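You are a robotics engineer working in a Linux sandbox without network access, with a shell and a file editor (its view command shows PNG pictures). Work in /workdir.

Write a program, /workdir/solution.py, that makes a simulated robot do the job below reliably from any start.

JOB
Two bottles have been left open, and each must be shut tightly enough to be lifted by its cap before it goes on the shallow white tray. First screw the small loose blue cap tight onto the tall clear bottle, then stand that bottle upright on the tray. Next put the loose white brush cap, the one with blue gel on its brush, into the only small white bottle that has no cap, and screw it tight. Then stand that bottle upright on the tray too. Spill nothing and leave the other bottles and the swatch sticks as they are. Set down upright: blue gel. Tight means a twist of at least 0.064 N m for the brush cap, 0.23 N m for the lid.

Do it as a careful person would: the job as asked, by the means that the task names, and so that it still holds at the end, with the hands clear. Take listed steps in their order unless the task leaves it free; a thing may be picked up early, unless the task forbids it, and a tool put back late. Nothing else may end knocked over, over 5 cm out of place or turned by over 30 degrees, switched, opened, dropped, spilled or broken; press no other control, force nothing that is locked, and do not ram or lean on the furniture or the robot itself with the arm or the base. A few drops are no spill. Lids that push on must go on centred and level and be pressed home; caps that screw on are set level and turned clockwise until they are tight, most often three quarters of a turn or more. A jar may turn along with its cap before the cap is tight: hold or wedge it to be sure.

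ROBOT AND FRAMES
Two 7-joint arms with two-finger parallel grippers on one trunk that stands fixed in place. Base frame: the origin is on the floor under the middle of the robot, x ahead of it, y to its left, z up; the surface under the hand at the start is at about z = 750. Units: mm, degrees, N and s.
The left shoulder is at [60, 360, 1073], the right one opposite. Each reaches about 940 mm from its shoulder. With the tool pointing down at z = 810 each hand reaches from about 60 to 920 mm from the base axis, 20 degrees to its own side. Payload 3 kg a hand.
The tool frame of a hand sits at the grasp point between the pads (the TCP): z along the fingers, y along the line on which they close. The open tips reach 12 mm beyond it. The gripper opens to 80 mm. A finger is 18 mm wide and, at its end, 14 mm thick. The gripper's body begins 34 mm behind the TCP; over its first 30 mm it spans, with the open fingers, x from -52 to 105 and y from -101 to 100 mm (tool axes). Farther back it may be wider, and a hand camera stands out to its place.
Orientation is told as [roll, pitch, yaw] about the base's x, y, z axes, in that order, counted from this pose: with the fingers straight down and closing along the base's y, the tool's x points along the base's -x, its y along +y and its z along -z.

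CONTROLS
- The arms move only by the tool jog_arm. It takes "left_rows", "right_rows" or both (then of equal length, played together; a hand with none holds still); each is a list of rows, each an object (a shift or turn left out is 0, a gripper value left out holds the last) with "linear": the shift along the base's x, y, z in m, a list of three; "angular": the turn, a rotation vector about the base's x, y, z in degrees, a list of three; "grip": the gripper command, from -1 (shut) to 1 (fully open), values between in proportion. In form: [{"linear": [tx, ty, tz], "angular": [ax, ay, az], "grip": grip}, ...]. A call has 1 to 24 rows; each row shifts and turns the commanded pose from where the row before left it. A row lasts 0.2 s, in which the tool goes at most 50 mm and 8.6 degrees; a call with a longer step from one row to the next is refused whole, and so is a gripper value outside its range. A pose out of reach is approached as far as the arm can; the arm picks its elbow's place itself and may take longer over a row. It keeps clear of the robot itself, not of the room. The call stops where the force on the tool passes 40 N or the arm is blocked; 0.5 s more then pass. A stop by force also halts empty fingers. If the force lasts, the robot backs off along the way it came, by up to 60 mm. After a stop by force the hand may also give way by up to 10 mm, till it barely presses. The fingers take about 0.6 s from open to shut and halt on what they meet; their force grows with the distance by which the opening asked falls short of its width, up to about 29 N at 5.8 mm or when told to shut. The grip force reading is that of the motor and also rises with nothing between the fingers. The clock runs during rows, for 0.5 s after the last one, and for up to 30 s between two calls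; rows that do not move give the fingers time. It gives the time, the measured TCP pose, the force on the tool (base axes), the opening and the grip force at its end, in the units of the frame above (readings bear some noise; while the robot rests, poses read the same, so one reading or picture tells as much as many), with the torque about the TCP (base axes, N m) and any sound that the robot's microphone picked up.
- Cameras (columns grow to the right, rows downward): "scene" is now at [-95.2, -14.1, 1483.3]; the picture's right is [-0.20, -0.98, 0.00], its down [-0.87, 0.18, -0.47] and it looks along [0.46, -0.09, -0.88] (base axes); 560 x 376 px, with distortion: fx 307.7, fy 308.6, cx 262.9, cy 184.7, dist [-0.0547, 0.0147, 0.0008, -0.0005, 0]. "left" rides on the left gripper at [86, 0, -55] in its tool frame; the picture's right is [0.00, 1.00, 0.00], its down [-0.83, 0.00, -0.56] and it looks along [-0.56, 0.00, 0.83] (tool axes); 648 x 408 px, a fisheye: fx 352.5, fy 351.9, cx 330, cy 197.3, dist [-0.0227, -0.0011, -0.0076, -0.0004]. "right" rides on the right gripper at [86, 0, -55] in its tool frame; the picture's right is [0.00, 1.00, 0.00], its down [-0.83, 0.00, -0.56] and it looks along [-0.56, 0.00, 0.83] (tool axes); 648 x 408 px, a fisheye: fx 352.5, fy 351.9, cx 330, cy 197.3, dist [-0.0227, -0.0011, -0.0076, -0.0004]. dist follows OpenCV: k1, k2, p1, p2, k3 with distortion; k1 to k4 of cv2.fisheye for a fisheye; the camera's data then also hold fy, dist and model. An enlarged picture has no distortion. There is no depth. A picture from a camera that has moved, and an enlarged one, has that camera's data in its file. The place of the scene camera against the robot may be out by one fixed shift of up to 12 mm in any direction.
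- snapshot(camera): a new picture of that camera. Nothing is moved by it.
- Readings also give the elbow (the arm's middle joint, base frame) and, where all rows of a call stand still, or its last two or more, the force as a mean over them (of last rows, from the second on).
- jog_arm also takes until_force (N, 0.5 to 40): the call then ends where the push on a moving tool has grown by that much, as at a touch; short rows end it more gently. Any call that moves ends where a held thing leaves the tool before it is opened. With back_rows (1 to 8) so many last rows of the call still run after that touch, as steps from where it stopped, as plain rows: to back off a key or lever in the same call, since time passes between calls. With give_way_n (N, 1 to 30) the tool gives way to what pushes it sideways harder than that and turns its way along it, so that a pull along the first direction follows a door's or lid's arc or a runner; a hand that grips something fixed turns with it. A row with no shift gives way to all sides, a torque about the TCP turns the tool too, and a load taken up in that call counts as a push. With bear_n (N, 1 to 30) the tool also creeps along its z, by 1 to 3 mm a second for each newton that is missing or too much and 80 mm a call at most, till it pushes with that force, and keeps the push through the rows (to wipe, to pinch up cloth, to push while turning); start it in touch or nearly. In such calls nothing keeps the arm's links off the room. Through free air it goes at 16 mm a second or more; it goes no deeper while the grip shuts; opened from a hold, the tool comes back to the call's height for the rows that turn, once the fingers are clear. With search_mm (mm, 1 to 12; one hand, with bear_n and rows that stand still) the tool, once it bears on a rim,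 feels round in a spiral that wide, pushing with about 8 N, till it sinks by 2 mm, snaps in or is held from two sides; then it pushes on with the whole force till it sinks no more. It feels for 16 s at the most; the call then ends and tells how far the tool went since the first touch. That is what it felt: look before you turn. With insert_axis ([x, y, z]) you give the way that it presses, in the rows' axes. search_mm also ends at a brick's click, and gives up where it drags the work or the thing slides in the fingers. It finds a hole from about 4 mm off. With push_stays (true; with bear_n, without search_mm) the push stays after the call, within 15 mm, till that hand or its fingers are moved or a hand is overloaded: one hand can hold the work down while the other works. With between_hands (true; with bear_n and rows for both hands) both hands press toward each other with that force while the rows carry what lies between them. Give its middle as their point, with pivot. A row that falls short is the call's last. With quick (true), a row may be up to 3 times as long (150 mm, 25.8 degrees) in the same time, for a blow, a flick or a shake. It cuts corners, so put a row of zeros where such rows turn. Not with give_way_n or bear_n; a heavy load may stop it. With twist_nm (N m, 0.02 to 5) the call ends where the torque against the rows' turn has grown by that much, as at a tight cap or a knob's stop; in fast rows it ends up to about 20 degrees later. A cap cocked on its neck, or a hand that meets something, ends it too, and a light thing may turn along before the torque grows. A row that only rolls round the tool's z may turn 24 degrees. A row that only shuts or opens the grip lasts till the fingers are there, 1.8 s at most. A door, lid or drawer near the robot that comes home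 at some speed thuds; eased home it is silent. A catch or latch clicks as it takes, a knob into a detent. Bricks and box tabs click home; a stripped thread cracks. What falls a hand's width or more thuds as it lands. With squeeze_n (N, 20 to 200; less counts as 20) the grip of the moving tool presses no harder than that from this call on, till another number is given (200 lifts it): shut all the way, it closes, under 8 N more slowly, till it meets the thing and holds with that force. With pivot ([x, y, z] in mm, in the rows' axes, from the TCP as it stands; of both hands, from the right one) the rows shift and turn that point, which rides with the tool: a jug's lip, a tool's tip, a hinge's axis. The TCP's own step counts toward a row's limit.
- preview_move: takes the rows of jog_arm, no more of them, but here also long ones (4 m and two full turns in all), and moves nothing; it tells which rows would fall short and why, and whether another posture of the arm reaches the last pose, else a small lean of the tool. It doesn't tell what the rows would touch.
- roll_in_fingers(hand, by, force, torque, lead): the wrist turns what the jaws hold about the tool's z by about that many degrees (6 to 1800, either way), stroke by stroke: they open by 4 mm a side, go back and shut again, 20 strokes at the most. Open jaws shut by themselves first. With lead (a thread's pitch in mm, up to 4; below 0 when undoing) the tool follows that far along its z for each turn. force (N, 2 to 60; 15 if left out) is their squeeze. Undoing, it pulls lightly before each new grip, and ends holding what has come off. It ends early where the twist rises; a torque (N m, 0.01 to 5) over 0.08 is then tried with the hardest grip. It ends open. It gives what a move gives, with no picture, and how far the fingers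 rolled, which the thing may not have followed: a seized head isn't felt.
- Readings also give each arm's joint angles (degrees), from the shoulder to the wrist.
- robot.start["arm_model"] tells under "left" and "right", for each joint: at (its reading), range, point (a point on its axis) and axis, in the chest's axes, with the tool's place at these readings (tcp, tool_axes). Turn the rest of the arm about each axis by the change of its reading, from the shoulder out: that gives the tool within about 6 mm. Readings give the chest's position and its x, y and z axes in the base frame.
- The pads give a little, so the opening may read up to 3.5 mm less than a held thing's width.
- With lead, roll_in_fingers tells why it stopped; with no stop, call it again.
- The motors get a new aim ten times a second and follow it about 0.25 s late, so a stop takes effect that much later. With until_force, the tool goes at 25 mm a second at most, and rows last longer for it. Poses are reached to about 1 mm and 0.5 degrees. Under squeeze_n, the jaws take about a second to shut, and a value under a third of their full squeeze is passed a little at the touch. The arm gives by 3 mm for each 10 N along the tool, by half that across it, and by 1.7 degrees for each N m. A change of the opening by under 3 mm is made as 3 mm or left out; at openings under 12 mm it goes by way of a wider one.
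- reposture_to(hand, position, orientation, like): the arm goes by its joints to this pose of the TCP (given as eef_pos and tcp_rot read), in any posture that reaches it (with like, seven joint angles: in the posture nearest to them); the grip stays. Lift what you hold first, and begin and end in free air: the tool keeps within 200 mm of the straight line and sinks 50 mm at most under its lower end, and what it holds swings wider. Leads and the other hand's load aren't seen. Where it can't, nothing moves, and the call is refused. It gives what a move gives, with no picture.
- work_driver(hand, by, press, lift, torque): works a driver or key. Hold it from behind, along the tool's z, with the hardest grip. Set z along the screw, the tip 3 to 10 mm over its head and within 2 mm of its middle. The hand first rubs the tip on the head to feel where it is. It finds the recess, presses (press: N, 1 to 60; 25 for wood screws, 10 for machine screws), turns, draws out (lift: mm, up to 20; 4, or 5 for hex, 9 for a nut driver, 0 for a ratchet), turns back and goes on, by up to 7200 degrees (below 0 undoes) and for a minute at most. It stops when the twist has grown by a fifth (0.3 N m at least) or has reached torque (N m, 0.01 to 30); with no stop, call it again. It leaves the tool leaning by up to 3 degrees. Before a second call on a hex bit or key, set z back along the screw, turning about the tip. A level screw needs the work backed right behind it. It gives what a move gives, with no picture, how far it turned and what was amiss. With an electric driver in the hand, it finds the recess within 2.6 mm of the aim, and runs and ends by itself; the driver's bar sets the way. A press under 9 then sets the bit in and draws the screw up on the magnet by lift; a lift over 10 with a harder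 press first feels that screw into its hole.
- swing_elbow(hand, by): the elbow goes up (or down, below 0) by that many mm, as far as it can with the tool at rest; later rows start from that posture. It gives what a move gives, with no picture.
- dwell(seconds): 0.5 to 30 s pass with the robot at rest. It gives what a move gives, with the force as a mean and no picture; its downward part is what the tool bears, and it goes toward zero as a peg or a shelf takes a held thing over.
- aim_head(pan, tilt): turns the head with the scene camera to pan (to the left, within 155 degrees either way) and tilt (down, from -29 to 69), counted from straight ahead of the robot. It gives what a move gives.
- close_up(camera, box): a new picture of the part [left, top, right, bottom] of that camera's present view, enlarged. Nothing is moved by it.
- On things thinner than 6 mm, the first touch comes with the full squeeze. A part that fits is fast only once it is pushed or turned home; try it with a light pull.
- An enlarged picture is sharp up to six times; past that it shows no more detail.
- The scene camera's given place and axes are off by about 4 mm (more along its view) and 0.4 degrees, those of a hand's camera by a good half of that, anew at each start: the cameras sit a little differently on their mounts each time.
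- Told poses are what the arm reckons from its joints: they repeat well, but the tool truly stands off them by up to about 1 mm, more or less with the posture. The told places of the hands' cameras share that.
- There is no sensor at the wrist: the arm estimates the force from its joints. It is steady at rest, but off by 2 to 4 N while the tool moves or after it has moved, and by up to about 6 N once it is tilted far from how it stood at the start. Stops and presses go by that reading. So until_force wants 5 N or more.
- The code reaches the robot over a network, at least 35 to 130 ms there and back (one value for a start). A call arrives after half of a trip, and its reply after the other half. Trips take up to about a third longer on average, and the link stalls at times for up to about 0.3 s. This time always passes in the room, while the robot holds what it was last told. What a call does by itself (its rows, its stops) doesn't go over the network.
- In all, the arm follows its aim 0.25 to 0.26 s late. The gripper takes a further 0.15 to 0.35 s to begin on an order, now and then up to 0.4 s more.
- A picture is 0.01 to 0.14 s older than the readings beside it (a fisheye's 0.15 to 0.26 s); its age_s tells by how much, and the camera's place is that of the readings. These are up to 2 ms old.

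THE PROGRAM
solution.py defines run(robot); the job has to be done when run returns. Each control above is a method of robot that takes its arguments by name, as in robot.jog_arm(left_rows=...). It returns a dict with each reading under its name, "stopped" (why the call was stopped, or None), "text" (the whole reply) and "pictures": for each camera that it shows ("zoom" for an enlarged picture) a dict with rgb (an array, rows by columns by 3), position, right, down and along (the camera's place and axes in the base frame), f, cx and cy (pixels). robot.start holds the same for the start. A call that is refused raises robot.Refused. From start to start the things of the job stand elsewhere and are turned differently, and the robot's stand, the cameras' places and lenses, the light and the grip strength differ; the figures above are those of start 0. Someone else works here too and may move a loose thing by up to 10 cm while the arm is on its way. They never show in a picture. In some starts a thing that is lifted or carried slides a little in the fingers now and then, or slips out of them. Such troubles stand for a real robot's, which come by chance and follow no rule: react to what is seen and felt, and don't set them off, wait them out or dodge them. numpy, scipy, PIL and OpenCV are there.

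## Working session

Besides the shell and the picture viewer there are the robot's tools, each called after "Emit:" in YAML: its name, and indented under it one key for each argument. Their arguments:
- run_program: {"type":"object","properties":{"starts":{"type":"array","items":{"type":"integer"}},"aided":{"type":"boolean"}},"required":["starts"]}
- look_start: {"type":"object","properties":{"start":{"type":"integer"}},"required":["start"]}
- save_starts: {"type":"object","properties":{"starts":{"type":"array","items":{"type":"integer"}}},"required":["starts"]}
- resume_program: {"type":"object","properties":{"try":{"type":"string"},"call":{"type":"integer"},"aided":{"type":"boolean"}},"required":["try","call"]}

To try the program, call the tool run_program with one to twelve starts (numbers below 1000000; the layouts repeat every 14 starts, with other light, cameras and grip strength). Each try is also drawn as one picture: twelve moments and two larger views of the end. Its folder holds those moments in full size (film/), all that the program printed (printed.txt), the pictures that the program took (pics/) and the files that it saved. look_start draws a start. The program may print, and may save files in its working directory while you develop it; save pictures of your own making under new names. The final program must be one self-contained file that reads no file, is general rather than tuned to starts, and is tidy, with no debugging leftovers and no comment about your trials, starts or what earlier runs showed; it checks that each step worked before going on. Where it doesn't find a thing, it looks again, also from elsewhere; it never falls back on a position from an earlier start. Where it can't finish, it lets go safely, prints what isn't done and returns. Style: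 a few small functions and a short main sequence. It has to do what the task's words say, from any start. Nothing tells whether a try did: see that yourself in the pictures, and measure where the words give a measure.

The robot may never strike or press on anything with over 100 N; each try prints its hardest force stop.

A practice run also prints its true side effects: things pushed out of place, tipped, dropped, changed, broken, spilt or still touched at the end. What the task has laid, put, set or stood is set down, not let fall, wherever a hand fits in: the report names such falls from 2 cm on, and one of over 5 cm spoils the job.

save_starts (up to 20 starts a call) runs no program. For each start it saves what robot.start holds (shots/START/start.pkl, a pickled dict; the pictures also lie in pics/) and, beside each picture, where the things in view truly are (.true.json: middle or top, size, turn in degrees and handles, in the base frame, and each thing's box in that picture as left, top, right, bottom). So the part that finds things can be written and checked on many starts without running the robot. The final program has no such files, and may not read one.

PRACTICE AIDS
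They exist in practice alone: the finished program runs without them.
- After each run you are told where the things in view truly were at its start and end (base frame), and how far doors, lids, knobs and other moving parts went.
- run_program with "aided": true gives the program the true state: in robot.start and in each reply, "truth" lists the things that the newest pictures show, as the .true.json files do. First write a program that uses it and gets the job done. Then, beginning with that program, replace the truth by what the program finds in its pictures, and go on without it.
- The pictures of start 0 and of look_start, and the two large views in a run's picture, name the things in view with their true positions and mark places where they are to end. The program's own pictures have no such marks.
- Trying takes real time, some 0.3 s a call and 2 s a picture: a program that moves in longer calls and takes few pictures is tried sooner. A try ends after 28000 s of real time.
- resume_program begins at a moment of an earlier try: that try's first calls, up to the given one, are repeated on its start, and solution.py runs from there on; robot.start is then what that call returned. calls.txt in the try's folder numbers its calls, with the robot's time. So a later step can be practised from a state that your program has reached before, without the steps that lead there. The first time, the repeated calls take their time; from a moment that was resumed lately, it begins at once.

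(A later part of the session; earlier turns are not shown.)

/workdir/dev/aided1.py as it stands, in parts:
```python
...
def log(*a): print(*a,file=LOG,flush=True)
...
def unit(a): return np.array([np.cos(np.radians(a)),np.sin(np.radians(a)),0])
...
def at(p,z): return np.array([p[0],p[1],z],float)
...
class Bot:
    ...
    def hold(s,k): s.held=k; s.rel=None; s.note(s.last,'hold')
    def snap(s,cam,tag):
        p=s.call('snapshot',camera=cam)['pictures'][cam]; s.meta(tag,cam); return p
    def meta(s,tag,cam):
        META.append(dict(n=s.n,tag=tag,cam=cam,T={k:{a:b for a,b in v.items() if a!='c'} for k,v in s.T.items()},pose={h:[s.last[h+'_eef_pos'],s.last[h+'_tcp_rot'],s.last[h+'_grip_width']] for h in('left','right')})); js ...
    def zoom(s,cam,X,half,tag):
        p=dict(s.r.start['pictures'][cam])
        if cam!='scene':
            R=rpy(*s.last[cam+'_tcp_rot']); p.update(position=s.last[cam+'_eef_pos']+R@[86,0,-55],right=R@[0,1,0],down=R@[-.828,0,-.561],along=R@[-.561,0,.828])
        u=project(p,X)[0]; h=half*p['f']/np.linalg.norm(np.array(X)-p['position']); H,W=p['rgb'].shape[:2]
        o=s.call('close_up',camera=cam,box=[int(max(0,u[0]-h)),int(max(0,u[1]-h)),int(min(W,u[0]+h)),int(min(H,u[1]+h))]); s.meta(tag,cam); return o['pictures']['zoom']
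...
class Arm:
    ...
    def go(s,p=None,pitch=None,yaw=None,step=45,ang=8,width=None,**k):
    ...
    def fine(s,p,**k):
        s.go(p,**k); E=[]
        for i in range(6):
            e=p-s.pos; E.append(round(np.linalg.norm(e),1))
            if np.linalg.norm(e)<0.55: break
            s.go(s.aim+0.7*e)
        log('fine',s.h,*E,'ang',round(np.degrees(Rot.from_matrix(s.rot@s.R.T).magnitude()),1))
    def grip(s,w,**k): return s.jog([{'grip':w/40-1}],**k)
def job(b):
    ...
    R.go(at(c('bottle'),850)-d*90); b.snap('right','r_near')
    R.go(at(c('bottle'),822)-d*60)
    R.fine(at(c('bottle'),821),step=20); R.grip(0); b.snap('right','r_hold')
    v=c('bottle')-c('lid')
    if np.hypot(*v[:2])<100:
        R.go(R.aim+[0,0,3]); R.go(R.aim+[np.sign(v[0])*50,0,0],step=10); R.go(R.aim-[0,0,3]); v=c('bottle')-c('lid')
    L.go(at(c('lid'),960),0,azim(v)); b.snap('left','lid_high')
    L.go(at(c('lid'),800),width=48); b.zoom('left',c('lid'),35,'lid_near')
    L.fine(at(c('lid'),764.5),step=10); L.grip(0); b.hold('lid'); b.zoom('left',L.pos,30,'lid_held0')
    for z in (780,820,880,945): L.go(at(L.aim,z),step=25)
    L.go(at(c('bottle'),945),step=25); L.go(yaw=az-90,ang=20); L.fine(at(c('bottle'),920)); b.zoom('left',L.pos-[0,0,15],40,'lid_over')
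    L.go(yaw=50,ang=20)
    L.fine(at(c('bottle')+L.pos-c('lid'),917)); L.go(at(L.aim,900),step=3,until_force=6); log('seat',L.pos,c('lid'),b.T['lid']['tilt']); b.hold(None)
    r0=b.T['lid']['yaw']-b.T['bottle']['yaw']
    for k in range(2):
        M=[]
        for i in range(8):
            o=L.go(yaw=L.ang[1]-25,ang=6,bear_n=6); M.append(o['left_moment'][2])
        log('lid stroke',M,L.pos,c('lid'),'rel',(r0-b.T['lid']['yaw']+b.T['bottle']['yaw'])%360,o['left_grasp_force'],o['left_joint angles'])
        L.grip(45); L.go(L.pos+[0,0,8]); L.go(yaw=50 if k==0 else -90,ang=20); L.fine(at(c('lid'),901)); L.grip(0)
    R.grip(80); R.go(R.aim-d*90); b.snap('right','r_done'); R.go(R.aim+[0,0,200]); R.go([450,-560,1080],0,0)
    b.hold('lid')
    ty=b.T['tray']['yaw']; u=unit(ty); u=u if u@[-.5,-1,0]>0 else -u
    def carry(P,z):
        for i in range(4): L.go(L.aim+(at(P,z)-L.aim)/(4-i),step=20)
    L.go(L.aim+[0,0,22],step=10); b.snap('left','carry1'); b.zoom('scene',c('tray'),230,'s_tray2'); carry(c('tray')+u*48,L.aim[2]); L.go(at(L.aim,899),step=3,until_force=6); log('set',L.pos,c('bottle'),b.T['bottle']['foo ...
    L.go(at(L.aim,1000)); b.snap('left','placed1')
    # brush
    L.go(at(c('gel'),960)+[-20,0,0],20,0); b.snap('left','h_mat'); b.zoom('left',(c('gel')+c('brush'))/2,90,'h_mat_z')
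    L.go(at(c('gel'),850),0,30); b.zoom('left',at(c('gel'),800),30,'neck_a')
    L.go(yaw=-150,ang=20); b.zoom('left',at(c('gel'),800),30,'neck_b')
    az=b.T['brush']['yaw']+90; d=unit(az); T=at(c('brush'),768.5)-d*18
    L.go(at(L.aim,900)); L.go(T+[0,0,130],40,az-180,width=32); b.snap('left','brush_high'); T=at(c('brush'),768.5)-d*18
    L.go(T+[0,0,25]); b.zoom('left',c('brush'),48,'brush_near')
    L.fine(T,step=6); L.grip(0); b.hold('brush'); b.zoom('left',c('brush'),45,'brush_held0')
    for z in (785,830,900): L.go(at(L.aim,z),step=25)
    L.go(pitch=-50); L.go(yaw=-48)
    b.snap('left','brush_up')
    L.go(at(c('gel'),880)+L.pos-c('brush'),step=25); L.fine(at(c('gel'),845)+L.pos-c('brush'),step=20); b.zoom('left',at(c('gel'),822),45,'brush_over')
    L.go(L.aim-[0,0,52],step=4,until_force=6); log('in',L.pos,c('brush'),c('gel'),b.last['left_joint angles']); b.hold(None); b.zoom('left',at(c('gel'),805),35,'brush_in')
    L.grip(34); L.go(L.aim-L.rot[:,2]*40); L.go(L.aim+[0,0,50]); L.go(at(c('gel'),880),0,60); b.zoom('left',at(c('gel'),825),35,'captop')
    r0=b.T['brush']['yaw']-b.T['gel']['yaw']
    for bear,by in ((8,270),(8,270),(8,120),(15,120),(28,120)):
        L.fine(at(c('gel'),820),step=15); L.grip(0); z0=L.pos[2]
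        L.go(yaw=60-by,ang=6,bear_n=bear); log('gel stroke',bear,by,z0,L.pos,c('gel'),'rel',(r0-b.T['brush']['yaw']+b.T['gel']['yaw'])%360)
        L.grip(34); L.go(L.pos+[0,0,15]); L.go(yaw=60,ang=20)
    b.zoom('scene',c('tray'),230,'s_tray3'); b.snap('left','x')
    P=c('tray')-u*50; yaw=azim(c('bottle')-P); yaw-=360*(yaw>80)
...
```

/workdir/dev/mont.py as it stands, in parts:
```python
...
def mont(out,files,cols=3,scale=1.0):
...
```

```bash
cd /workdir; grep -v "^   " runs/011_start2/log.txt | cut -c1-260; echo; tail -32 runs/011_start7/log.txt | cut -c1-260
```

```text
fine right 1.1 0.9 0.5 ang 0.2
fine left 1.0 0.2 ang 0.2
SLID 30 30.1 lid [-0.4  0.3  8.9] tilt 0 pitch 0.1 [355. -27. 936.] w 26.4
fine left 1.3 0.9 0.5 ang 0.1
fine left 0.7 0.4 ang 0.2
seat [354.7 -28.2 906. ] [355. -28. 897.] 0
lid stroke [-0.11, 0.14, -0.17, -0.1, -0.11, 0.05, -0.06, -0.24] [355.3 -28.1 903.2] [355. -28. 894.] rel 200.0 32.0 [23.5, 6.5, 28.8, 139.7, -5.3, 34.6, -93.5]
fine left 0.9 0.6 0.2 ang 0.3
lid stroke [-0.21, -0.02, 0.37, 0.35, 0.74, 0.85, 0.73, 0.47] [354.9 -28.9 899.2] [356. -28. 894.] rel 270.0 31.8 [18.6, 7.6, 33.7, 139.5, -7.6, 34.4, -90.4]
fine left 0.4 ang 0.1
set [ 343.1 -312.   904.8] [ 343. -312.  828.] [754.0, 903.0]
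fine left 0.8 1.0 0.3 ang 0.3
fine left 0.8 0.4 ang 0.3
in [648.9 216.2 856.2] [654. 211. 839.] [654. 211. 777.] [-25.2, 32.1, 39.5, 120.8, 108.8, 13.8, -150.0]
MOVED 112 jog_arm brush [654. 211. 839.] 26.0 -> [671. 185. 765.] 97.0 91 L [649.1, 217.2, 856.3] R [450.8, -558.5, 1078.6]
MOVED 113 jog_arm brush [671. 185. 765.] 97.0 -> [666. 182. 760.] 99.0 91 L [628.3, 239.7, 881.1] R [451.4, -558.4, 1078.3]
fine left 1.4 0.8 0.8 0.6 0.7 0.5 ang 0.0
MOVED 125 jog_arm gel [658. 215. 777.] -17.0 -> [666. 212. 777.] -45.0 0 L [655.7, 211.6, 816.1] R [450.7, -558.5, 1078.6]
gel stroke 8 270 819.2 [655.7 211.6 816.1] [666. 212. 777.] rel 319.0
fine left 1.1 0.6 0.7 0.6 1.0 1.1 ang 0.1
MOVED 137 jog_arm gel [666. 212. 777.] -45.0 -> [668. 218. 777.] -60.0 0 L [666.5, 211.4, 815.9] R [450.6, -558.6, 1078.6]
MOVED 138 jog_arm gel [668. 218. 777.] -60.0 -> [678. 213. 777.] -103.0 0 L [667.5, 212.9, 816.1] R [450.7, -558.6, 1078.6]
gel stroke 8 270 819.7 [667.5 212.9 816.1] [678. 213. 777.] rel 261.0
fine left 1.4 0.8 0.7 0.5 ang 0.2
gel stroke 8 120 819.6 [678.5 212.1 816.2] [680. 216. 777.] rel 251.0
fine left 0.7 0.4 ang 0.3
MOVED 154 jog_arm gel [680. 216. 777.] -113.0 -> [686. 220. 777.] -126.0 1 L [681.6, 214.0, 816.0] R [450.4, -558.6, 1078.7]
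gel stroke 15 120 820.3 [681.6 214.  816. ] [686. 220. 777.] rel 238.0
fine left 0.5 ang 0.4
MOVED 160 jog_arm gel [686. 221. 777.] -126.0 -> [692. 223. 777.] -146.0 2 L [689.1, 218.5, 815.8] R [450.1, -558.8, 1079.1]
gel stroke 28 120 820.1 [689.1 218.5 815.8] [692. 223. 777.] rel 218.0
fine left 0.5 ang 0.4
SLID 169 218.8 brush [-40.8 -27.7  81.6] tilt 91 pitch 0.2 [667. 182. 760.] w 0.0
LOST 169 brush [691.9, 224.2, 841.8]
LOST at {'name': 'brush cap', 'centre': [667.0, 182.0, 760.0], 'size': [19.0, 19.0, 70.0], 'yaw': 99.0, 'tilt': 91, 'foot_top_z': [748.0, 773.0], 'c': array([667., 182., 760.])}

    25 26.5 lid [-0.2 -0.   6.4] tilt 0 pitch 0.0 [300. 130. 773.] w 27.0
    26 27.6 lid [-0.1 -0.5  6.8] tilt 0 pitch -0.1 [299. 130. 813.] w 27.0
    27 28.9 lid [-0.2  0.4  7. ] tilt 0 pitch -0.1 [300. 129. 873.] w 27.0
    28 30.1 lid [-0.2 -0.2  6.1] tilt 0 pitch -0.1 [299. 130. 939.] w 27.0
    29 32.0 lid [-0.2  0.   6.8] tilt 0 pitch -0.1 [272.   1. 938.] w 27.0
    30 33.9 lid [0.2 0.5 6.4] tilt 0 pitch -0.1 [272.   2. 938.] w 27.0
    31 34.7 lid [-0.  -0.4  6. ] tilt 0 pitch -0.1 [272.   1. 914.] w 27.0
    32 35.5 lid [ 0.5 -0.   6. ] tilt 0 pitch -0.1 [273.   0. 914.] w 27.0
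fine left 1.8 0.5 ang 0.2
    33 35.5 lid [ 0.5 -0.   6. ] tilt 0 pitch -0.1 [273.   0. 914.] w 27.0
    34 37.2 lid [ 0.  -0.   6.8] tilt 0 pitch -0.1 [273.   0. 913.] w 27.0
    35 38.0 lid [ 0.  -0.2  6.5] tilt 0 pitch -0.1 [272.   1. 911.] w 27.0
    36 38.8 lid [0.1 0.1 6.2] tilt 0 pitch -0.1 [273.   1. 910.] w 27.0
    37 39.7 lid [-0.   0.1  6.3] tilt 0 pitch -0.1 [273.   0. 911.] w 27.0
fine left 1.6 1.3 0.3 ang 0.2
    38 41.7 lid [-0.2  0.3  5.8] tilt 0 pitch -0.1 [273.   0. 897.] w 27.0
seat [ 2.731e+02 -4.000e-01  9.028e+02] [273.   0. 897.] 0
lid stroke [0.23, 0.12, 0.11, 0.11, 0.1, 0.15, 0.16, 0.09] [ 2.734e+02 -4.000e-01  9.006e+02] [273.   0. 894.] rel 200.0 28.2 [33.7, -4.1, 26.2, 152.5, 3.6, 31.4, -93.1]
fine left 0.8 0.5 ang 0.2
lid stroke [0.23, 0.23, 0.71, 0.56, 0.55, 0.55, 0.5, 0.52] [267.7  -2.4 900.1] [281.   6. 894.] rel 271.0 27.8 [32.1, -4.3, 28.7, 152.8, 4.3, 31.0, -92.8]
MOVED 61 jog_arm lid [281.   6. 894.] 143.0 -> [272.   7. 894.] 143.0 4 L [263.0, -3.6, 899.4] R [271.8, 0.4, 822.2]
fine left 0.6 0.8 0.5 ang 0.3
    72 93.7 lid [ 0.  -0.   6.6] tilt 3 pitch -0.2 [272.   6. 894.] w 26.8
    73 95.0 lid [0.2 0.3 6.6] tilt 4 pitch -0.2 [272.   6. 916.] w 26.8
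    74 95.0 lid [0.2 0.3 6.6] tilt 4 pitch -0.2 [272.   6. 916.] w 26.8
    75 95.0 lid [0.2 0.3 6.6] tilt 4 pitch -0.2 [272.   6. 916.] w 26.8
TEXT 76 jog_arm ['stopped in row 3 (left hand): the held thing left the tool; the commanded pose is now the measured one']
SLID 76 96.7 lid [-155.7   27.5  125. ] tilt 83 pitch -0.2 [ 304. -208.  798.] w 0.0
LOST 76 lid [276.6, -51.8, 922.4]
MOVED 77 dwell bottle [ 289. -141.  789.] 158.0 -> [ 257. -146.  787.] -170.0 82 L [276.6, -51.7, 922.4] R [449.3, -559.1, 1080.5]
MOVED 77 dwell lid [ 304. -208.  798.] -171.0 -> [ 271. -213.  797.] -161.0 82 L [276.6, -51.7, 922.4] R [449.3, -559.1, 1080.5]
LOST at {'name': 'lid', 'centre': [271.0, -213.0, 797.0], 'size': [28.0, 28.0, 16.0], 'yaw': -161.0, 'tilt': 82, 'foot_top_z': [777.0, 818.0], 'c': array([ 271., -213.,  797.])}
```

```bash
cd /workdir; cat > dev/pics.py <<'EOF'
import json,glob,numpy as np
from PIL import Image
def load(run,tag=None):
    out=[]
    for m in json.load(open(run+'/meta.json')):
        if tag and m['tag'] not in (tag if isinstance(tag,(list,tuple)) else [tag]): continue
        f=glob.glob(f"{run}/pics/{m['n']:03d}_*.png")
        if not f: continue
        p=json.load(open(f[0][:-4]+'.json')); p={k:(np.array(v) if isinstance(v,list) else v) for k,v in p.items()}
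        p['rgb']=np.array(Image.open(f[0]).convert('RGB')); p['meta']=m; p['file']=f[0]; out.append(p)
    return out
EOF
python3 - <<'EOF'
import sys; sys.path.insert(0,'dev')
from pics import *; from mont import mont
mont('v/a.png',[p['rgb'] for p in load('runs/011_start2',['s_front','s_mat','neck_a','brush_near','brush_over','brush_in','lid_over','lid_near'])],4,0.65)
EOF
```

```text
(no output)
```

View /workdir/v/a.png

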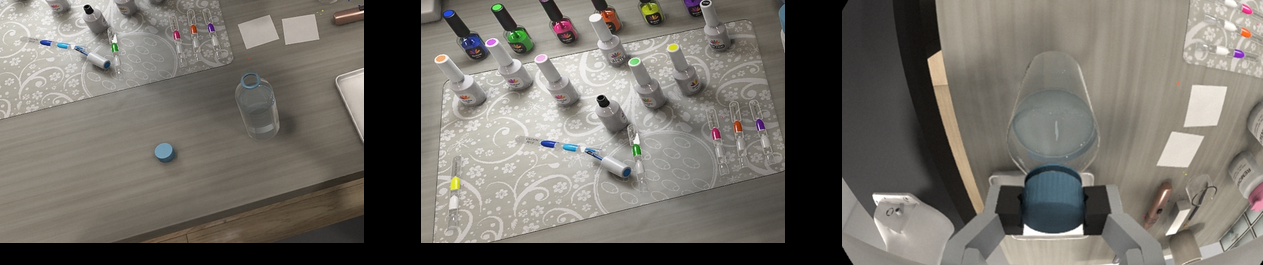

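```bash
cd /workdir; ls runs/011_start2/pics/*.png | xargs -n1 basename | tr '\n' ' '; python3 -c "
import json; print([(m['n'],m['tag']) for m in json.load(open('runs/011_start2/meta.json'))])"; grep -n -v jog_arm runs/011_start2/calls.txt | head -12; df -h /workdir | tail -1
```

```text
000_left.png 000_right.png 000_scene.png 001_zoom.png 002_zoom.png 003_zoom.png 005_left.png 008_right.png 011_right.png 018_right.png 021_left.png 023_zoom.png 028_zoom.png 039_zoom.png 082_right.png 087_left.png 088_zoom.png 098_left.png 100_left.png 101_zoom.png 104_zoom.png 106_zoom.png 110_left.png 112_zoom.png 117_zoom.png 125_left.png 129_zoom.png 131_zoom.png 137_zoom.png 193_zoom.png 194_left.png 201_left.png 202_scene.png [(1, 's_front'), (2, 's_tray'), (3, 's_mat'), (5, 'h_front'), (7, 'r_high'), (10, 'r_near'), (16, 'r_hold'), (18, 'lid_high'), (20, 'lid_near'), (24, 'lid_held0'), (34, 'lid_over'), (69, 'r_done'), (73, 'carry1'), (74, 's_tray2'), (82, 'placed1'), (84, 'h_mat'), (85, 'h_mat_z'), (87, 'neck_a'), (89, 'neck_b'), (92, 'brush_high'), (94, 'brush_near'), (99, 'brush_held0'), (105, 'brush_up'), (109, 'brush_over'), (111, 'brush_in'), (116, 'captop'), (164, 's_tray3'), (165, 'x'), (171, 'lost'), (172, 'lost')]
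1:1 0.1 s close_up
2:2 0.1 s close_up
3:3 0.2 s close_up
5:5 1.8 s snapshot
7:7 5.8 s snapshot
10:10 9.5 s snapshot
16:16 14.8 s snapshot
18:18 17.0 s snapshot
20:20 19.2 s close_up
24:24 22.5 s close_up
34:34 32.4 s close_up
69:69 78.5 s snapshot
/dev/vda        252G  1.5G   80G   2% /
```

```bash
cd /workdir; cat > dev/pics.py <<'EOF'
import json,glob,os,numpy as np
from PIL import Image
def files(run):
    return sorted([f for f in glob.glob(run+'/pics/*.png') if not os.path.basename(f).startswith('000')],key=lambda f:int(os.path.basename(f).split('_')[0]))
def one(f):
    p=json.load(open(f[:-4]+'.json')); p={k:(np.array(v) if isinstance(v,list) else v) for k,v in p.items()}
    p['rgb']=np.array(Image.open(f).convert('RGB')); p['file']=f; return p
def load(run,tag=None):
    out=[]
    for m,f in zip(json.load(open(run+'/meta.json')),files(run)):
        if tag and m['tag'] not in (tag if isinstance(tag,(list,tuple)) else [tag]): continue
        p=one(f); p['meta']=m; out.append(p)
    return out
EOF
python3 - <<'EOF'
import sys; sys.path.insert(0,'dev')
from pics import *; from mont import mont
mont('v/a.png',[p['rgb'] for p in load('runs/011_start2',['neck_a','brush_near','brush_over','brush_in','lid_over','lid_near'])],3,0.65)
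EOF
grep "^    1[01]" runs/011_start2/log.txt
```

```text
    100 112.1 brush [ 8.2 -0.5 17.2] tilt 91 pitch 39.8 [577. 226. 776.] w 17.5
    101 113.0 brush [ 8.8 -0.7 17. ] tilt 91 pitch 39.8 [577. 227. 822.] w 17.5
    102 114.2 brush [ 8.7 -0.8 17.6] tilt 91 pitch 39.8 [576. 227. 891.] w 17.5
    103 117.3 brush [ 8.6  0.1 16.8] tilt 1 pitch -50.0 [559. 209. 882.] w 17.5
    104 120.2 brush [ 8.6  0.4 16.8] tilt 2 pitch -49.7 [569. 209. 882.] w 17.5
    105 120.2 brush [ 9.3  0.4 17.4] tilt 2 pitch -49.7 [569. 209. 881.] w 17.5
    106 121.7 brush [ 8.6  0.1 16.9] tilt 2 pitch -49.7 [654. 212. 880.] w 17.5
    107 122.6 brush [ 8.7  0.1 16.7] tilt 2 pitch -49.8 [654. 212. 845.] w 17.5
    108 123.4 brush [ 8.7 -0.4 16.4] tilt 2 pitch -49.7 [653. 211. 845.] w 17.5
    109 123.4 brush [ 8.7 -0.4 16.4] tilt 2 pitch -49.7 [653. 211. 845.] w 17.5
    110 124.8 brush [ 8.4  0.3 16.7] tilt 2 pitch -49.7 [654. 211. 839.] w 17.5
```

View /workdir/v/a.png

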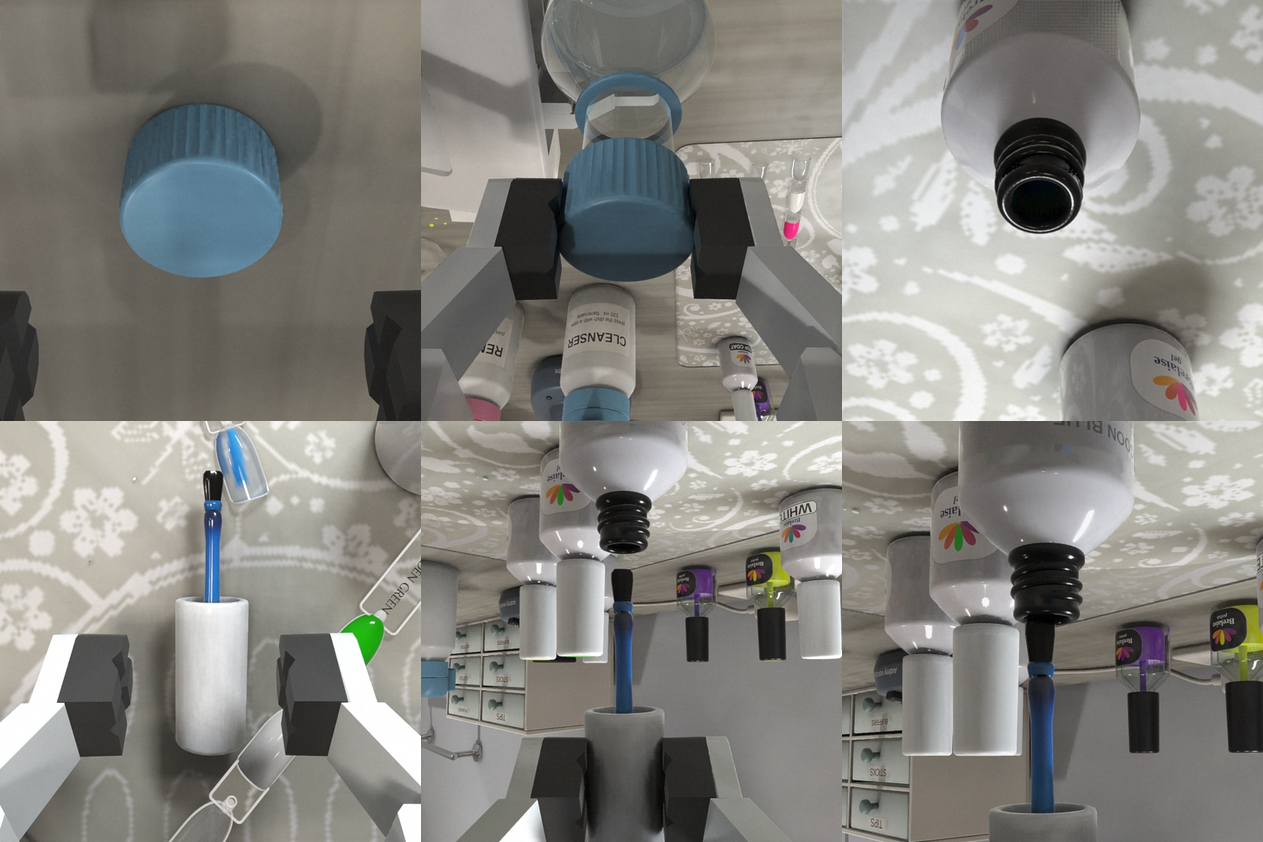

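```bash
cd /workdir; python3 - <<'EOF'
s=open('dev/aided1.py').read()
a=s.index("    for k in range(2):\n        M=[]"); e=s.index("    R.grip(80); R.go(R.aim-d*90)")
s=s[:a]+'''    M=[]
    def step(by):
        o=L.go(yaw=L.ang[1]-by,ang=6,bear_n=5); M.append([o['left_moment'][2],o['right_moment'][2],(r0-b.T['lid']['yaw']+b.T['bottle']['yaw'])%360]); return o
    for i in range(14): o=step(14)
    log('lid stroke',L.pos,c('lid'),o['left_grasp_force'],o['right_grasp_force'],o['left_joint angles'])
    L.grip(45); L.go(L.pos+[0,0,8]); L.go(yaw=20,ang=20); L.fine(at(c('lid'),901)); L.grip(0)
    for i in range(60):
        step(3); A=np.array(M); ex=(A[:,0]-A[:,1])/2
        if ex[-4:].mean()-np.median(ex[:-4])>0.27: break
    step(3); step(3); log('RAMP',json.dumps(M)); log('lid end',M[-1],c('lid'),c('bottle'),L.pos,b.T['bottle']['tilt'])
    L.grip(45); L.go(L.pos+[0,0,30]); b.zoom('left',c('lid'),35,'lid_on')
'''+s[e:]
s=s.replace("    b.hold('lid')\n    ty=","    L.fine(at(c('lid'),897),step=10); L.grip(0); b.hold('lid')\n    ty=")
s=s.replace("L.go(L.aim+(at(P,z)-L.aim)/(4-i),step=20)","L.go(L.aim+(at(P,z)-L.aim)/(4-i),step=10)")
s=s.replace("L.go(L.aim+[0,0,22],step=10)","L.go(L.aim+[0,0,18],step=10)").replace("L.go(at(L.aim,899),step=3,until_force=6)","L.go(at(L.aim,897),step=3,until_force=7)")
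s=s.replace("    b.snap('left','brush_up')\n","    b.snap('left','brush_up'); R.go(at(c('gel'),1000)-unit(42)*200,84,42-180); R.go(at(c('gel'),905)-unit(42)*175); log('right view',R.pos,b.last['right_joint angles'])\n")
s=s.replace("L.fine(at(c('gel'),845)+L.pos-c('brush'),step=20); b.zoom('left',at(c('gel'),822),45,'brush_over')","L.fine(at(c('gel'),847)+L.pos-c('brush'),step=20); b.zoom('left',at(c('gel'),822),40,'brush_over'); b.zoom('right',at(c('gel'),822),45,'brush_side')")
s=s.replace("    L.go(L.aim-[0,0,52],step=4,until_force=6); log('in'","""    P=L.pos
    for q in ((0,0),(0,1.5),(0,-1.5),(1.5,0),(-1.5,0),(1.5,1.5),(-1.5,1.5),(1.5,-1.5),(-1.5,-1.5)):
        L.fine(P+unit(-48)*q[0]+unit(42)*q[1]); L.go(L.aim-[0,0,16],step=2,until_force=6); log('try',q,c('brush'),b.T['brush']['tilt'],b.last['left_ft_force'])
        if c('brush')[2]<835: break
        L.go(at(L.aim,P[2]))
    L.go(L.aim-[0,0,18],step=4,until_force=7); L.fine(at(c('gel'),811)+L.pos-c('brush')); L.go(L.aim-[0,0,16],step=3,until_force=6); R.go(R.aim-unit(42)*50+[0,0,130]); R.go([450,-560,1080],0,0); log('in'""")
open('dev/aided1.py','w').write(s)
EOF
cp dev/aided1.py solution.py
```

```text
(no output)
```

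Emit:
run_program:
  starts: [0,3,4,5,6,7,8,9,10,11,12,13]
  aided: true

```text
start 0: the program ran to its end; ended at 305 s after 240 calls; force stops 0; side effects: none; picture: runs/012_start0/film.png
truly, at the start (base frame, mm): cleanser refill bottle middle [369.0, 104.0, 824.0], turned 104.0 degrees; white swatch tray middle [385.0, -39.0, 756.0], turned 3.0 degrees; blue gel bottle middle [704.0, 261.0, 777.0], turned -4.0 degrees; lid middle [400.0, 180.0, 758.0], turned -90.0 degrees; brush cap middle [628.0, 276.0, 760.0], turned -47.0 degrees; remover dispenser lid middle [742.0, -125.0, 850.0], turned to 0.0 degrees (shut 0.0, open 125.0); green swatch stick middle [631.0, 237.0, 753.0], turned -177.0 degrees; cleanser dispenser lid middle [732.0, -25.0, 850.0], turned to 0.0 degrees (shut 0.0, open 125.0); drill switch middle [585.0, -209.0, 773.0], slid to 0.0 (shut 0.0, open 7.0); lint-free wipe middle [589.0, -91.0, 750.0], its own corners [[561.0, -56.0, 750.0], [555.0, -118.0, 751.0], [617.0, -126.0, 750.0], [623.0, -64.0, 751.0]], 100% lying open; brush cap middle [731.0, 204.0, 793.0], turned -117.0 degrees; blue swatch stick middle [686.0, 342.0, 753.0], turned -119.0 degrees; nail drill middle [585.0, -220.0, 760.0], turned -90.0 degrees; glass brush dish middle [655.0, -165.0, 768.0], turned -90.0 degrees; yellow swatch stick middle [645.0, 476.0, 753.0], turned 179.0 degrees; pink swatch stick middle [628.0, 128.0, 753.0], turned -179.0 degrees
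truly, at the end (base frame, mm): cleanser refill bottle middle [337.0, -41.0, 828.0], turned 101.0 degrees; white swatch tray middle [385.0, -39.0, 756.0], turned 3.0 degrees; blue gel bottle middle [437.0, -36.0, 780.0], turned -2.0 degrees; lid middle [337.0, -41.0, 897.0], turned -174.0 degrees; brush cap middle [437.0, -36.0, 796.0], turned -151.0 degrees; lint-free wipe middle [589.0, -91.0, 750.0], its own corners [[561.0, -56.0, 750.0], [555.0, -118.0, 751.0], [617.0, -126.0, 750.0], [623.0, -64.0, 751.0]], 100% lying open; lint-free wipe middle [606.0, -16.0, 750.0], its own corners [[572.0, 13.0, 750.0], [578.0, -48.0, 750.0], [640.0, -45.0, 750.0], [634.0, 17.0, 750.0]], 100% lying open; drill switch middle [585.0, -209.0, 773.0], slid to 0.0 (shut 0.0, open 7.0); purple swatch stick middle [626.0, 65.0, 753.0], turned -178.0 degrees; cleanser dispenser lid middle [732.0, -25.0, 850.0], turned to 0.0 degrees (shut 0.0, open 125.0); nail drill middle [585.0, -220.0, 760.0], turned -90.0 degrees; orange swatch stick middle [632.0, 97.0, 753.0], turned 178.0 degrees; glass brush dish middle [655.0, -165.0, 768.0], turned -90.0 degrees; pink swatch stick middle [628.0, 128.0, 753.0], turned -179.0 degrees; remover dispenser lid middle [742.0, -125.0, 850.0], turned to 0.0 degrees (shut 0.0, open 125.0); cleanser dispenser middle [736.0, -25.0, 800.0], turned -90.0 degrees
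truly, parts that move: remover dispenser lid turns from 0 (shut) to 125 (open) degrees: 0 at the start, 0 to 0 on the way, 0 at the end; cleanser dispenser lid turns from 0 (shut) to 125 (open) degrees: 0 at the start, 0 to 0 on the way, 0 at the end; drill switch slides from 0 (shut) to 7 (open) mm: 0 at the start, 0 to 0 on the way, 0 at the end; drill bit turns from 0 (shut) to 360 (open) degrees: -0 at the start, -0 to -0 on the way, -0 at the end

start 3: the program ran to its end; ended at 279 s after 216 calls; force stops 0; side effects: none; picture: runs/012_start3/film.png
truly, at the start (base frame, mm): cleanser refill bottle middle [416.0, 45.0, 824.0], turned -96.0 degrees; white swatch tray middle [356.0, -121.0, 756.0], turned -176.0 degrees; blue gel bottle middle [654.0, 211.0, 777.0], turned -4.0 degrees; remover dispenser lid middle [692.0, -175.0, 850.0], turned to 0.0 degrees (shut 0.0, open 125.0); cleanser dispenser lid middle [682.0, -75.0, 850.0], turned to 0.0 degrees (shut 0.0, open 125.0); remover dispenser middle [695.0, -175.0, 800.0], turned -90.0 degrees; cleanser dispenser middle [685.0, -75.0, 800.0], turned -90.0 degrees; glass brush dish middle [605.0, -215.0, 768.0], turned -90.0 degrees; mixer cup middle [835.0, -110.0, 816.0], slid to -0.0 (shut 0.0, open 4.0); mixer switch middle [793.0, -110.0, 785.0], turned to -12.0 degrees (shut -12.0, open 12.0); drill switch middle [535.0, -259.0, 773.0], slid to 0.0 (shut 0.0, open 7.0); buffing block middle [595.0, -310.0, 762.0], turned -86.0 degrees; nail art brush middle [647.0, -303.0, 754.0], turned -87.0 degrees; nail drill middle [535.0, -270.0, 760.0], turned -90.0 degrees; brush cap middle [578.0, 226.0, 760.0], turned -47.0 degrees; yellow swatch stick middle [595.0, 426.0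, 753.0], turned 179.0 degrees
truly, at the end (base frame, mm): cleanser refill bottle middle [309.0, -126.0, 828.0], turned -96.0 degrees; white swatch tray middle [356.0, -121.0, 756.0], turned -176.0 degrees; blue gel bottle middle [406.0, -118.0, 780.0], turned -4.0 degrees; lid middle [309.0, -126.0, 897.0], turned 109.0 degrees; brush cap middle [406.0, -118.0, 796.0], turned -153.0 degrees; lint-free wipe middle [539.0, -141.0, 750.0], its own corners [[511.0, -106.0, 750.0], [505.0, -168.0, 751.0], [567.0, -176.0, 750.0], [573.0, -114.0, 751.0]], 100% lying open; lint-free wipe middle [556.0, -66.0, 750.0], its own corners [[522.0, -37.0, 750.0], [528.0, -99.0, 750.0], [590.0, -95.0, 750.0], [584.0, -33.0, 750.0]], 100% lying open; drill switch middle [535.0, -259.0, 773.0], slid to 0.0 (shut 0.0, open 7.0); nail drill middle [535.0, -270.0, 760.0], turned -90.0 degrees; cleanser dispenser lid middle [682.0, -75.0, 850.0], turned to 0.0 degrees (shut 0.0, open 125.0); glass brush dish middle [605.0, -215.0, 768.0], turned -90.0 degrees; purple swatch stick middle [576.0, 15.0, 753.0], turned -178.0 degrees; remover dispenser lid middle [692.0, -175.0, 850.0], turned to 0.0 degrees (shut 0.0, open 125.0); dusting brush middle [580.0, -450.0, 787.0], turned -90.0 degrees; orange swatch stick middle [582.0, 47.0, 753.0], turned 178.0 degrees; cleanser dispenser middle [685.0, -75.0, 800.0], turned -90.0 degrees
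truly, parts that move: remover dispenser lid turns from 0 (shut) to 125 (open) degrees: 0 at the start, 0 to 0 on the way, 0 at the end; cleanser dispenser lid turns from 0 (shut) to 125 (open) degrees: 0 at the start, 0 to 0 on the way, 0 at the end; mixer cup slides from 0 (shut) to 4 (open) mm: -0 at the start, -0 to -0 on the way, -0 at the end; mixer switch turns from -12 (shut) to 12 (open) degrees: -12 at the start, -12 to -12 on the way, -12 at the end; drill switch slides from 0 (shut) to 7 (open) mm: 0 at the start, 0 to 0 on the way, 0 at the end; drill bit turns from 0 (shut) to 360 (open) degrees: -0 at the start, -0 to -0 on the way, -0 at the end

start 4: the program ran to its end; ended at 302 s after 227 calls; force stops 0; side effects: none; picture: runs/012_start4/film.png
truly, at the start (base frame, mm): cleanser refill bottle middle [382.0, -49.0, 824.0], turned 140.0 degrees; white swatch tray middle [315.0, -287.0, 756.0], turned 149.0 degrees; blue gel bottle middle [654.0, 211.0, 777.0], turned -4.0 degrees; remover dispenser lid middle [692.0, -175.0, 850.0], turned to 0.0 degrees (shut 0.0, open 125.0); cleanser dispenser lid middle [682.0, -75.0, 850.0], turned to 0.0 degrees (shut 0.0, open 125.0); remover dispenser middle [695.0, -175.0, 800.0], turned -90.0 degrees; glass brush dish middle [605.0, -215.0, 768.0], turned -90.0 degrees; drill switch middle [535.0, -259.0, 773.0], slid to 0.0 (shut 0.0, open 7.0); cleanser dispenser middle [685.0, -75.0, 800.0], turned -90.0 degrees; buffing block middle [595.0, -310.0, 762.0], turned -86.0 degrees; nail art brush middle [647.0, -303.0, 754.0], turned -87.0 degrees; nail drill middle [535.0, -270.0, 760.0], turned -90.0 degrees; lint-free wipe middle [539.0, -141.0, 750.0], its own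 corners [[511.0, -106.0, 750.0], [505.0, -168.0, 751.0], [567.0, -176.0, 750.0], [573.0, -114.0, 751.0]], 100% lying open; mixer switch middle [793.0, -110.0, 785.0], turned to -12.0 degrees (shut -12.0, open 12.0); mixer cup middle [835.0, -110.0, 816.0], slid to -0.0 (shut 0.0, open 4.0); drill bit middle [535.0, -355.0, 760.0], turned to -0.0 degrees (shut 0.0, open 360.0)
truly, at the end (base frame, mm): cleanser refill bottle middle [355.0, -311.0, 828.0], turned 151.0 degrees; white swatch tray middle [315.0, -287.0, 756.0], turned 149.0 degrees; blue gel bottle middle [273.0, -261.0, 780.0], turned -3.0 degrees; lid middle [355.0, -311.0, 897.0], turned 141.0 degrees; brush cap middle [273.0, -261.0, 796.0], turned -153.0 degrees; dusting brush middle [580.0, -450.0, 787.0], turned -90.0 degrees; drill switch middle [535.0, -259.0, 773.0], slid to 0.0 (shut 0.0, open 7.0); emery board middle [515.0, -455.0, 752.0], turned -89.0 degrees; nail drill middle [535.0, -270.0, 760.0], turned -90.0 degrees; drill bit middle [535.0, -355.0, 760.0], turned to -0.0 degrees (shut 0.0, open 360.0); lint-free wipe middle [539.0, -141.0, 750.0], its own corners [[511.0, -106.0, 750.0], [505.0, -168.0, 751.0], [567.0, -176.0, 750.0], [573.0, -114.0, 751.0]], 100% lying open; brush pot middle [665.0, -425.0, 793.0], turned -90.0 degrees; buffing block middle [595.0, -310.0, 762.0], turned -86.0 degrees; glass brush dish middle [605.0, -215.0, 768.0], turned -90.0 degrees; lint-free wipe middle [556.0, -66.0, 750.0], its own corners [[522.0, -37.0, 750.0], [528.0, -99.0, 750.0], [590.0, -95.0, 750.0], [584.0, -33.0, 750.0]], 100% lying open; nail art brush middle [647.0, -303.0, 754.0], turned -87.0 degrees
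truly, parts that move: remover dispenser lid turns from 0 (shut) to 125 (open) degrees: 0 at the start, 0 to 0 on the way, 0 at the end; cleanser dispenser lid turns from 0 (shut) to 125 (open) degrees: 0 at the start, 0 to 0 on the way, 0 at the end; drill switch slides from 0 (shut) to 7 (open) mm: 0 at the start, 0 to 0 on the way, 0 at the end; mixer switch turns from -12 (shut) to 12 (open) degrees: -12 at the start, -12 to -12 on the way, -12 at the end; mixer cup slides from 0 (shut) to 4 (open) mm: -0 at the start, -0 to -0 on the way, -0 at the end; drill bit turns from 0 (shut) to 360 (open) degrees: -0 at the start, -0 to -0 on the way, -0 at the end

start 5: the program ran to its end; ended at 286 s after 232 calls; force stops 0; side effects: none; picture: runs/012_start5/film.png
truly, at the start (base frame, mm): cleanser refill bottle middle [422.0, 34.0, 824.0], turned -53.0 degrees; white swatch tray middle [394.0, -168.0, 756.0], turned -11.0 degrees; blue gel bottle middle [654.0, 261.0, 777.0], turned -4.0 degrees; remover dispenser lid middle [692.0, -125.0, 850.0], turned to 0.0 degrees (shut 0.0, open 125.0); cleanser dispenser lid middle [682.0, -25.0, 850.0], turned to 0.0 degrees (shut 0.0, open 125.0); remover dispenser middle [695.0, -125.0, 800.0], turned -90.0 degrees; cleanser dispenser middle [685.0, -25.0, 800.0], turned -90.0 degrees; glass brush dish middle [605.0, -165.0, 768.0], turned -90.0 degrees; drill switch middle [535.0, -209.0, 773.0], slid to 0.0 (shut 0.0, open 7.0); lint-free wipe middle [539.0, -91.0, 750.0], its own corners [[511.0, -56.0, 750.0], [505.0, -118.0, 751.0], [567.0, -126.0, 750.0], [573.0, -64.0, 751.0]], 100% lying open; nail drill middle [535.0, -220.0, 760.0], turned -90.0 degrees; lint-free wipe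 middle [556.0, -16.0, 750.0], its own corners [[522.0, 13.0, 750.0], [528.0, -49.0, 750.0], [590.0, -45.0, 750.0], [584.0, 17.0, 750.0]], 100% lying open; buffing block middle [595.0, -260.0, 762.0], turned -86.0 degrees; brush cap middle [725.0, 326.0, 793.0], turned -102.0 degrees; nail art brush middle [647.0, -253.0, 754.0], turned -87.0 degrees; mixer switch middle [793.0, -60.0, 785.0], turned to -12.0 degrees (shut -12.0, open 12.0)
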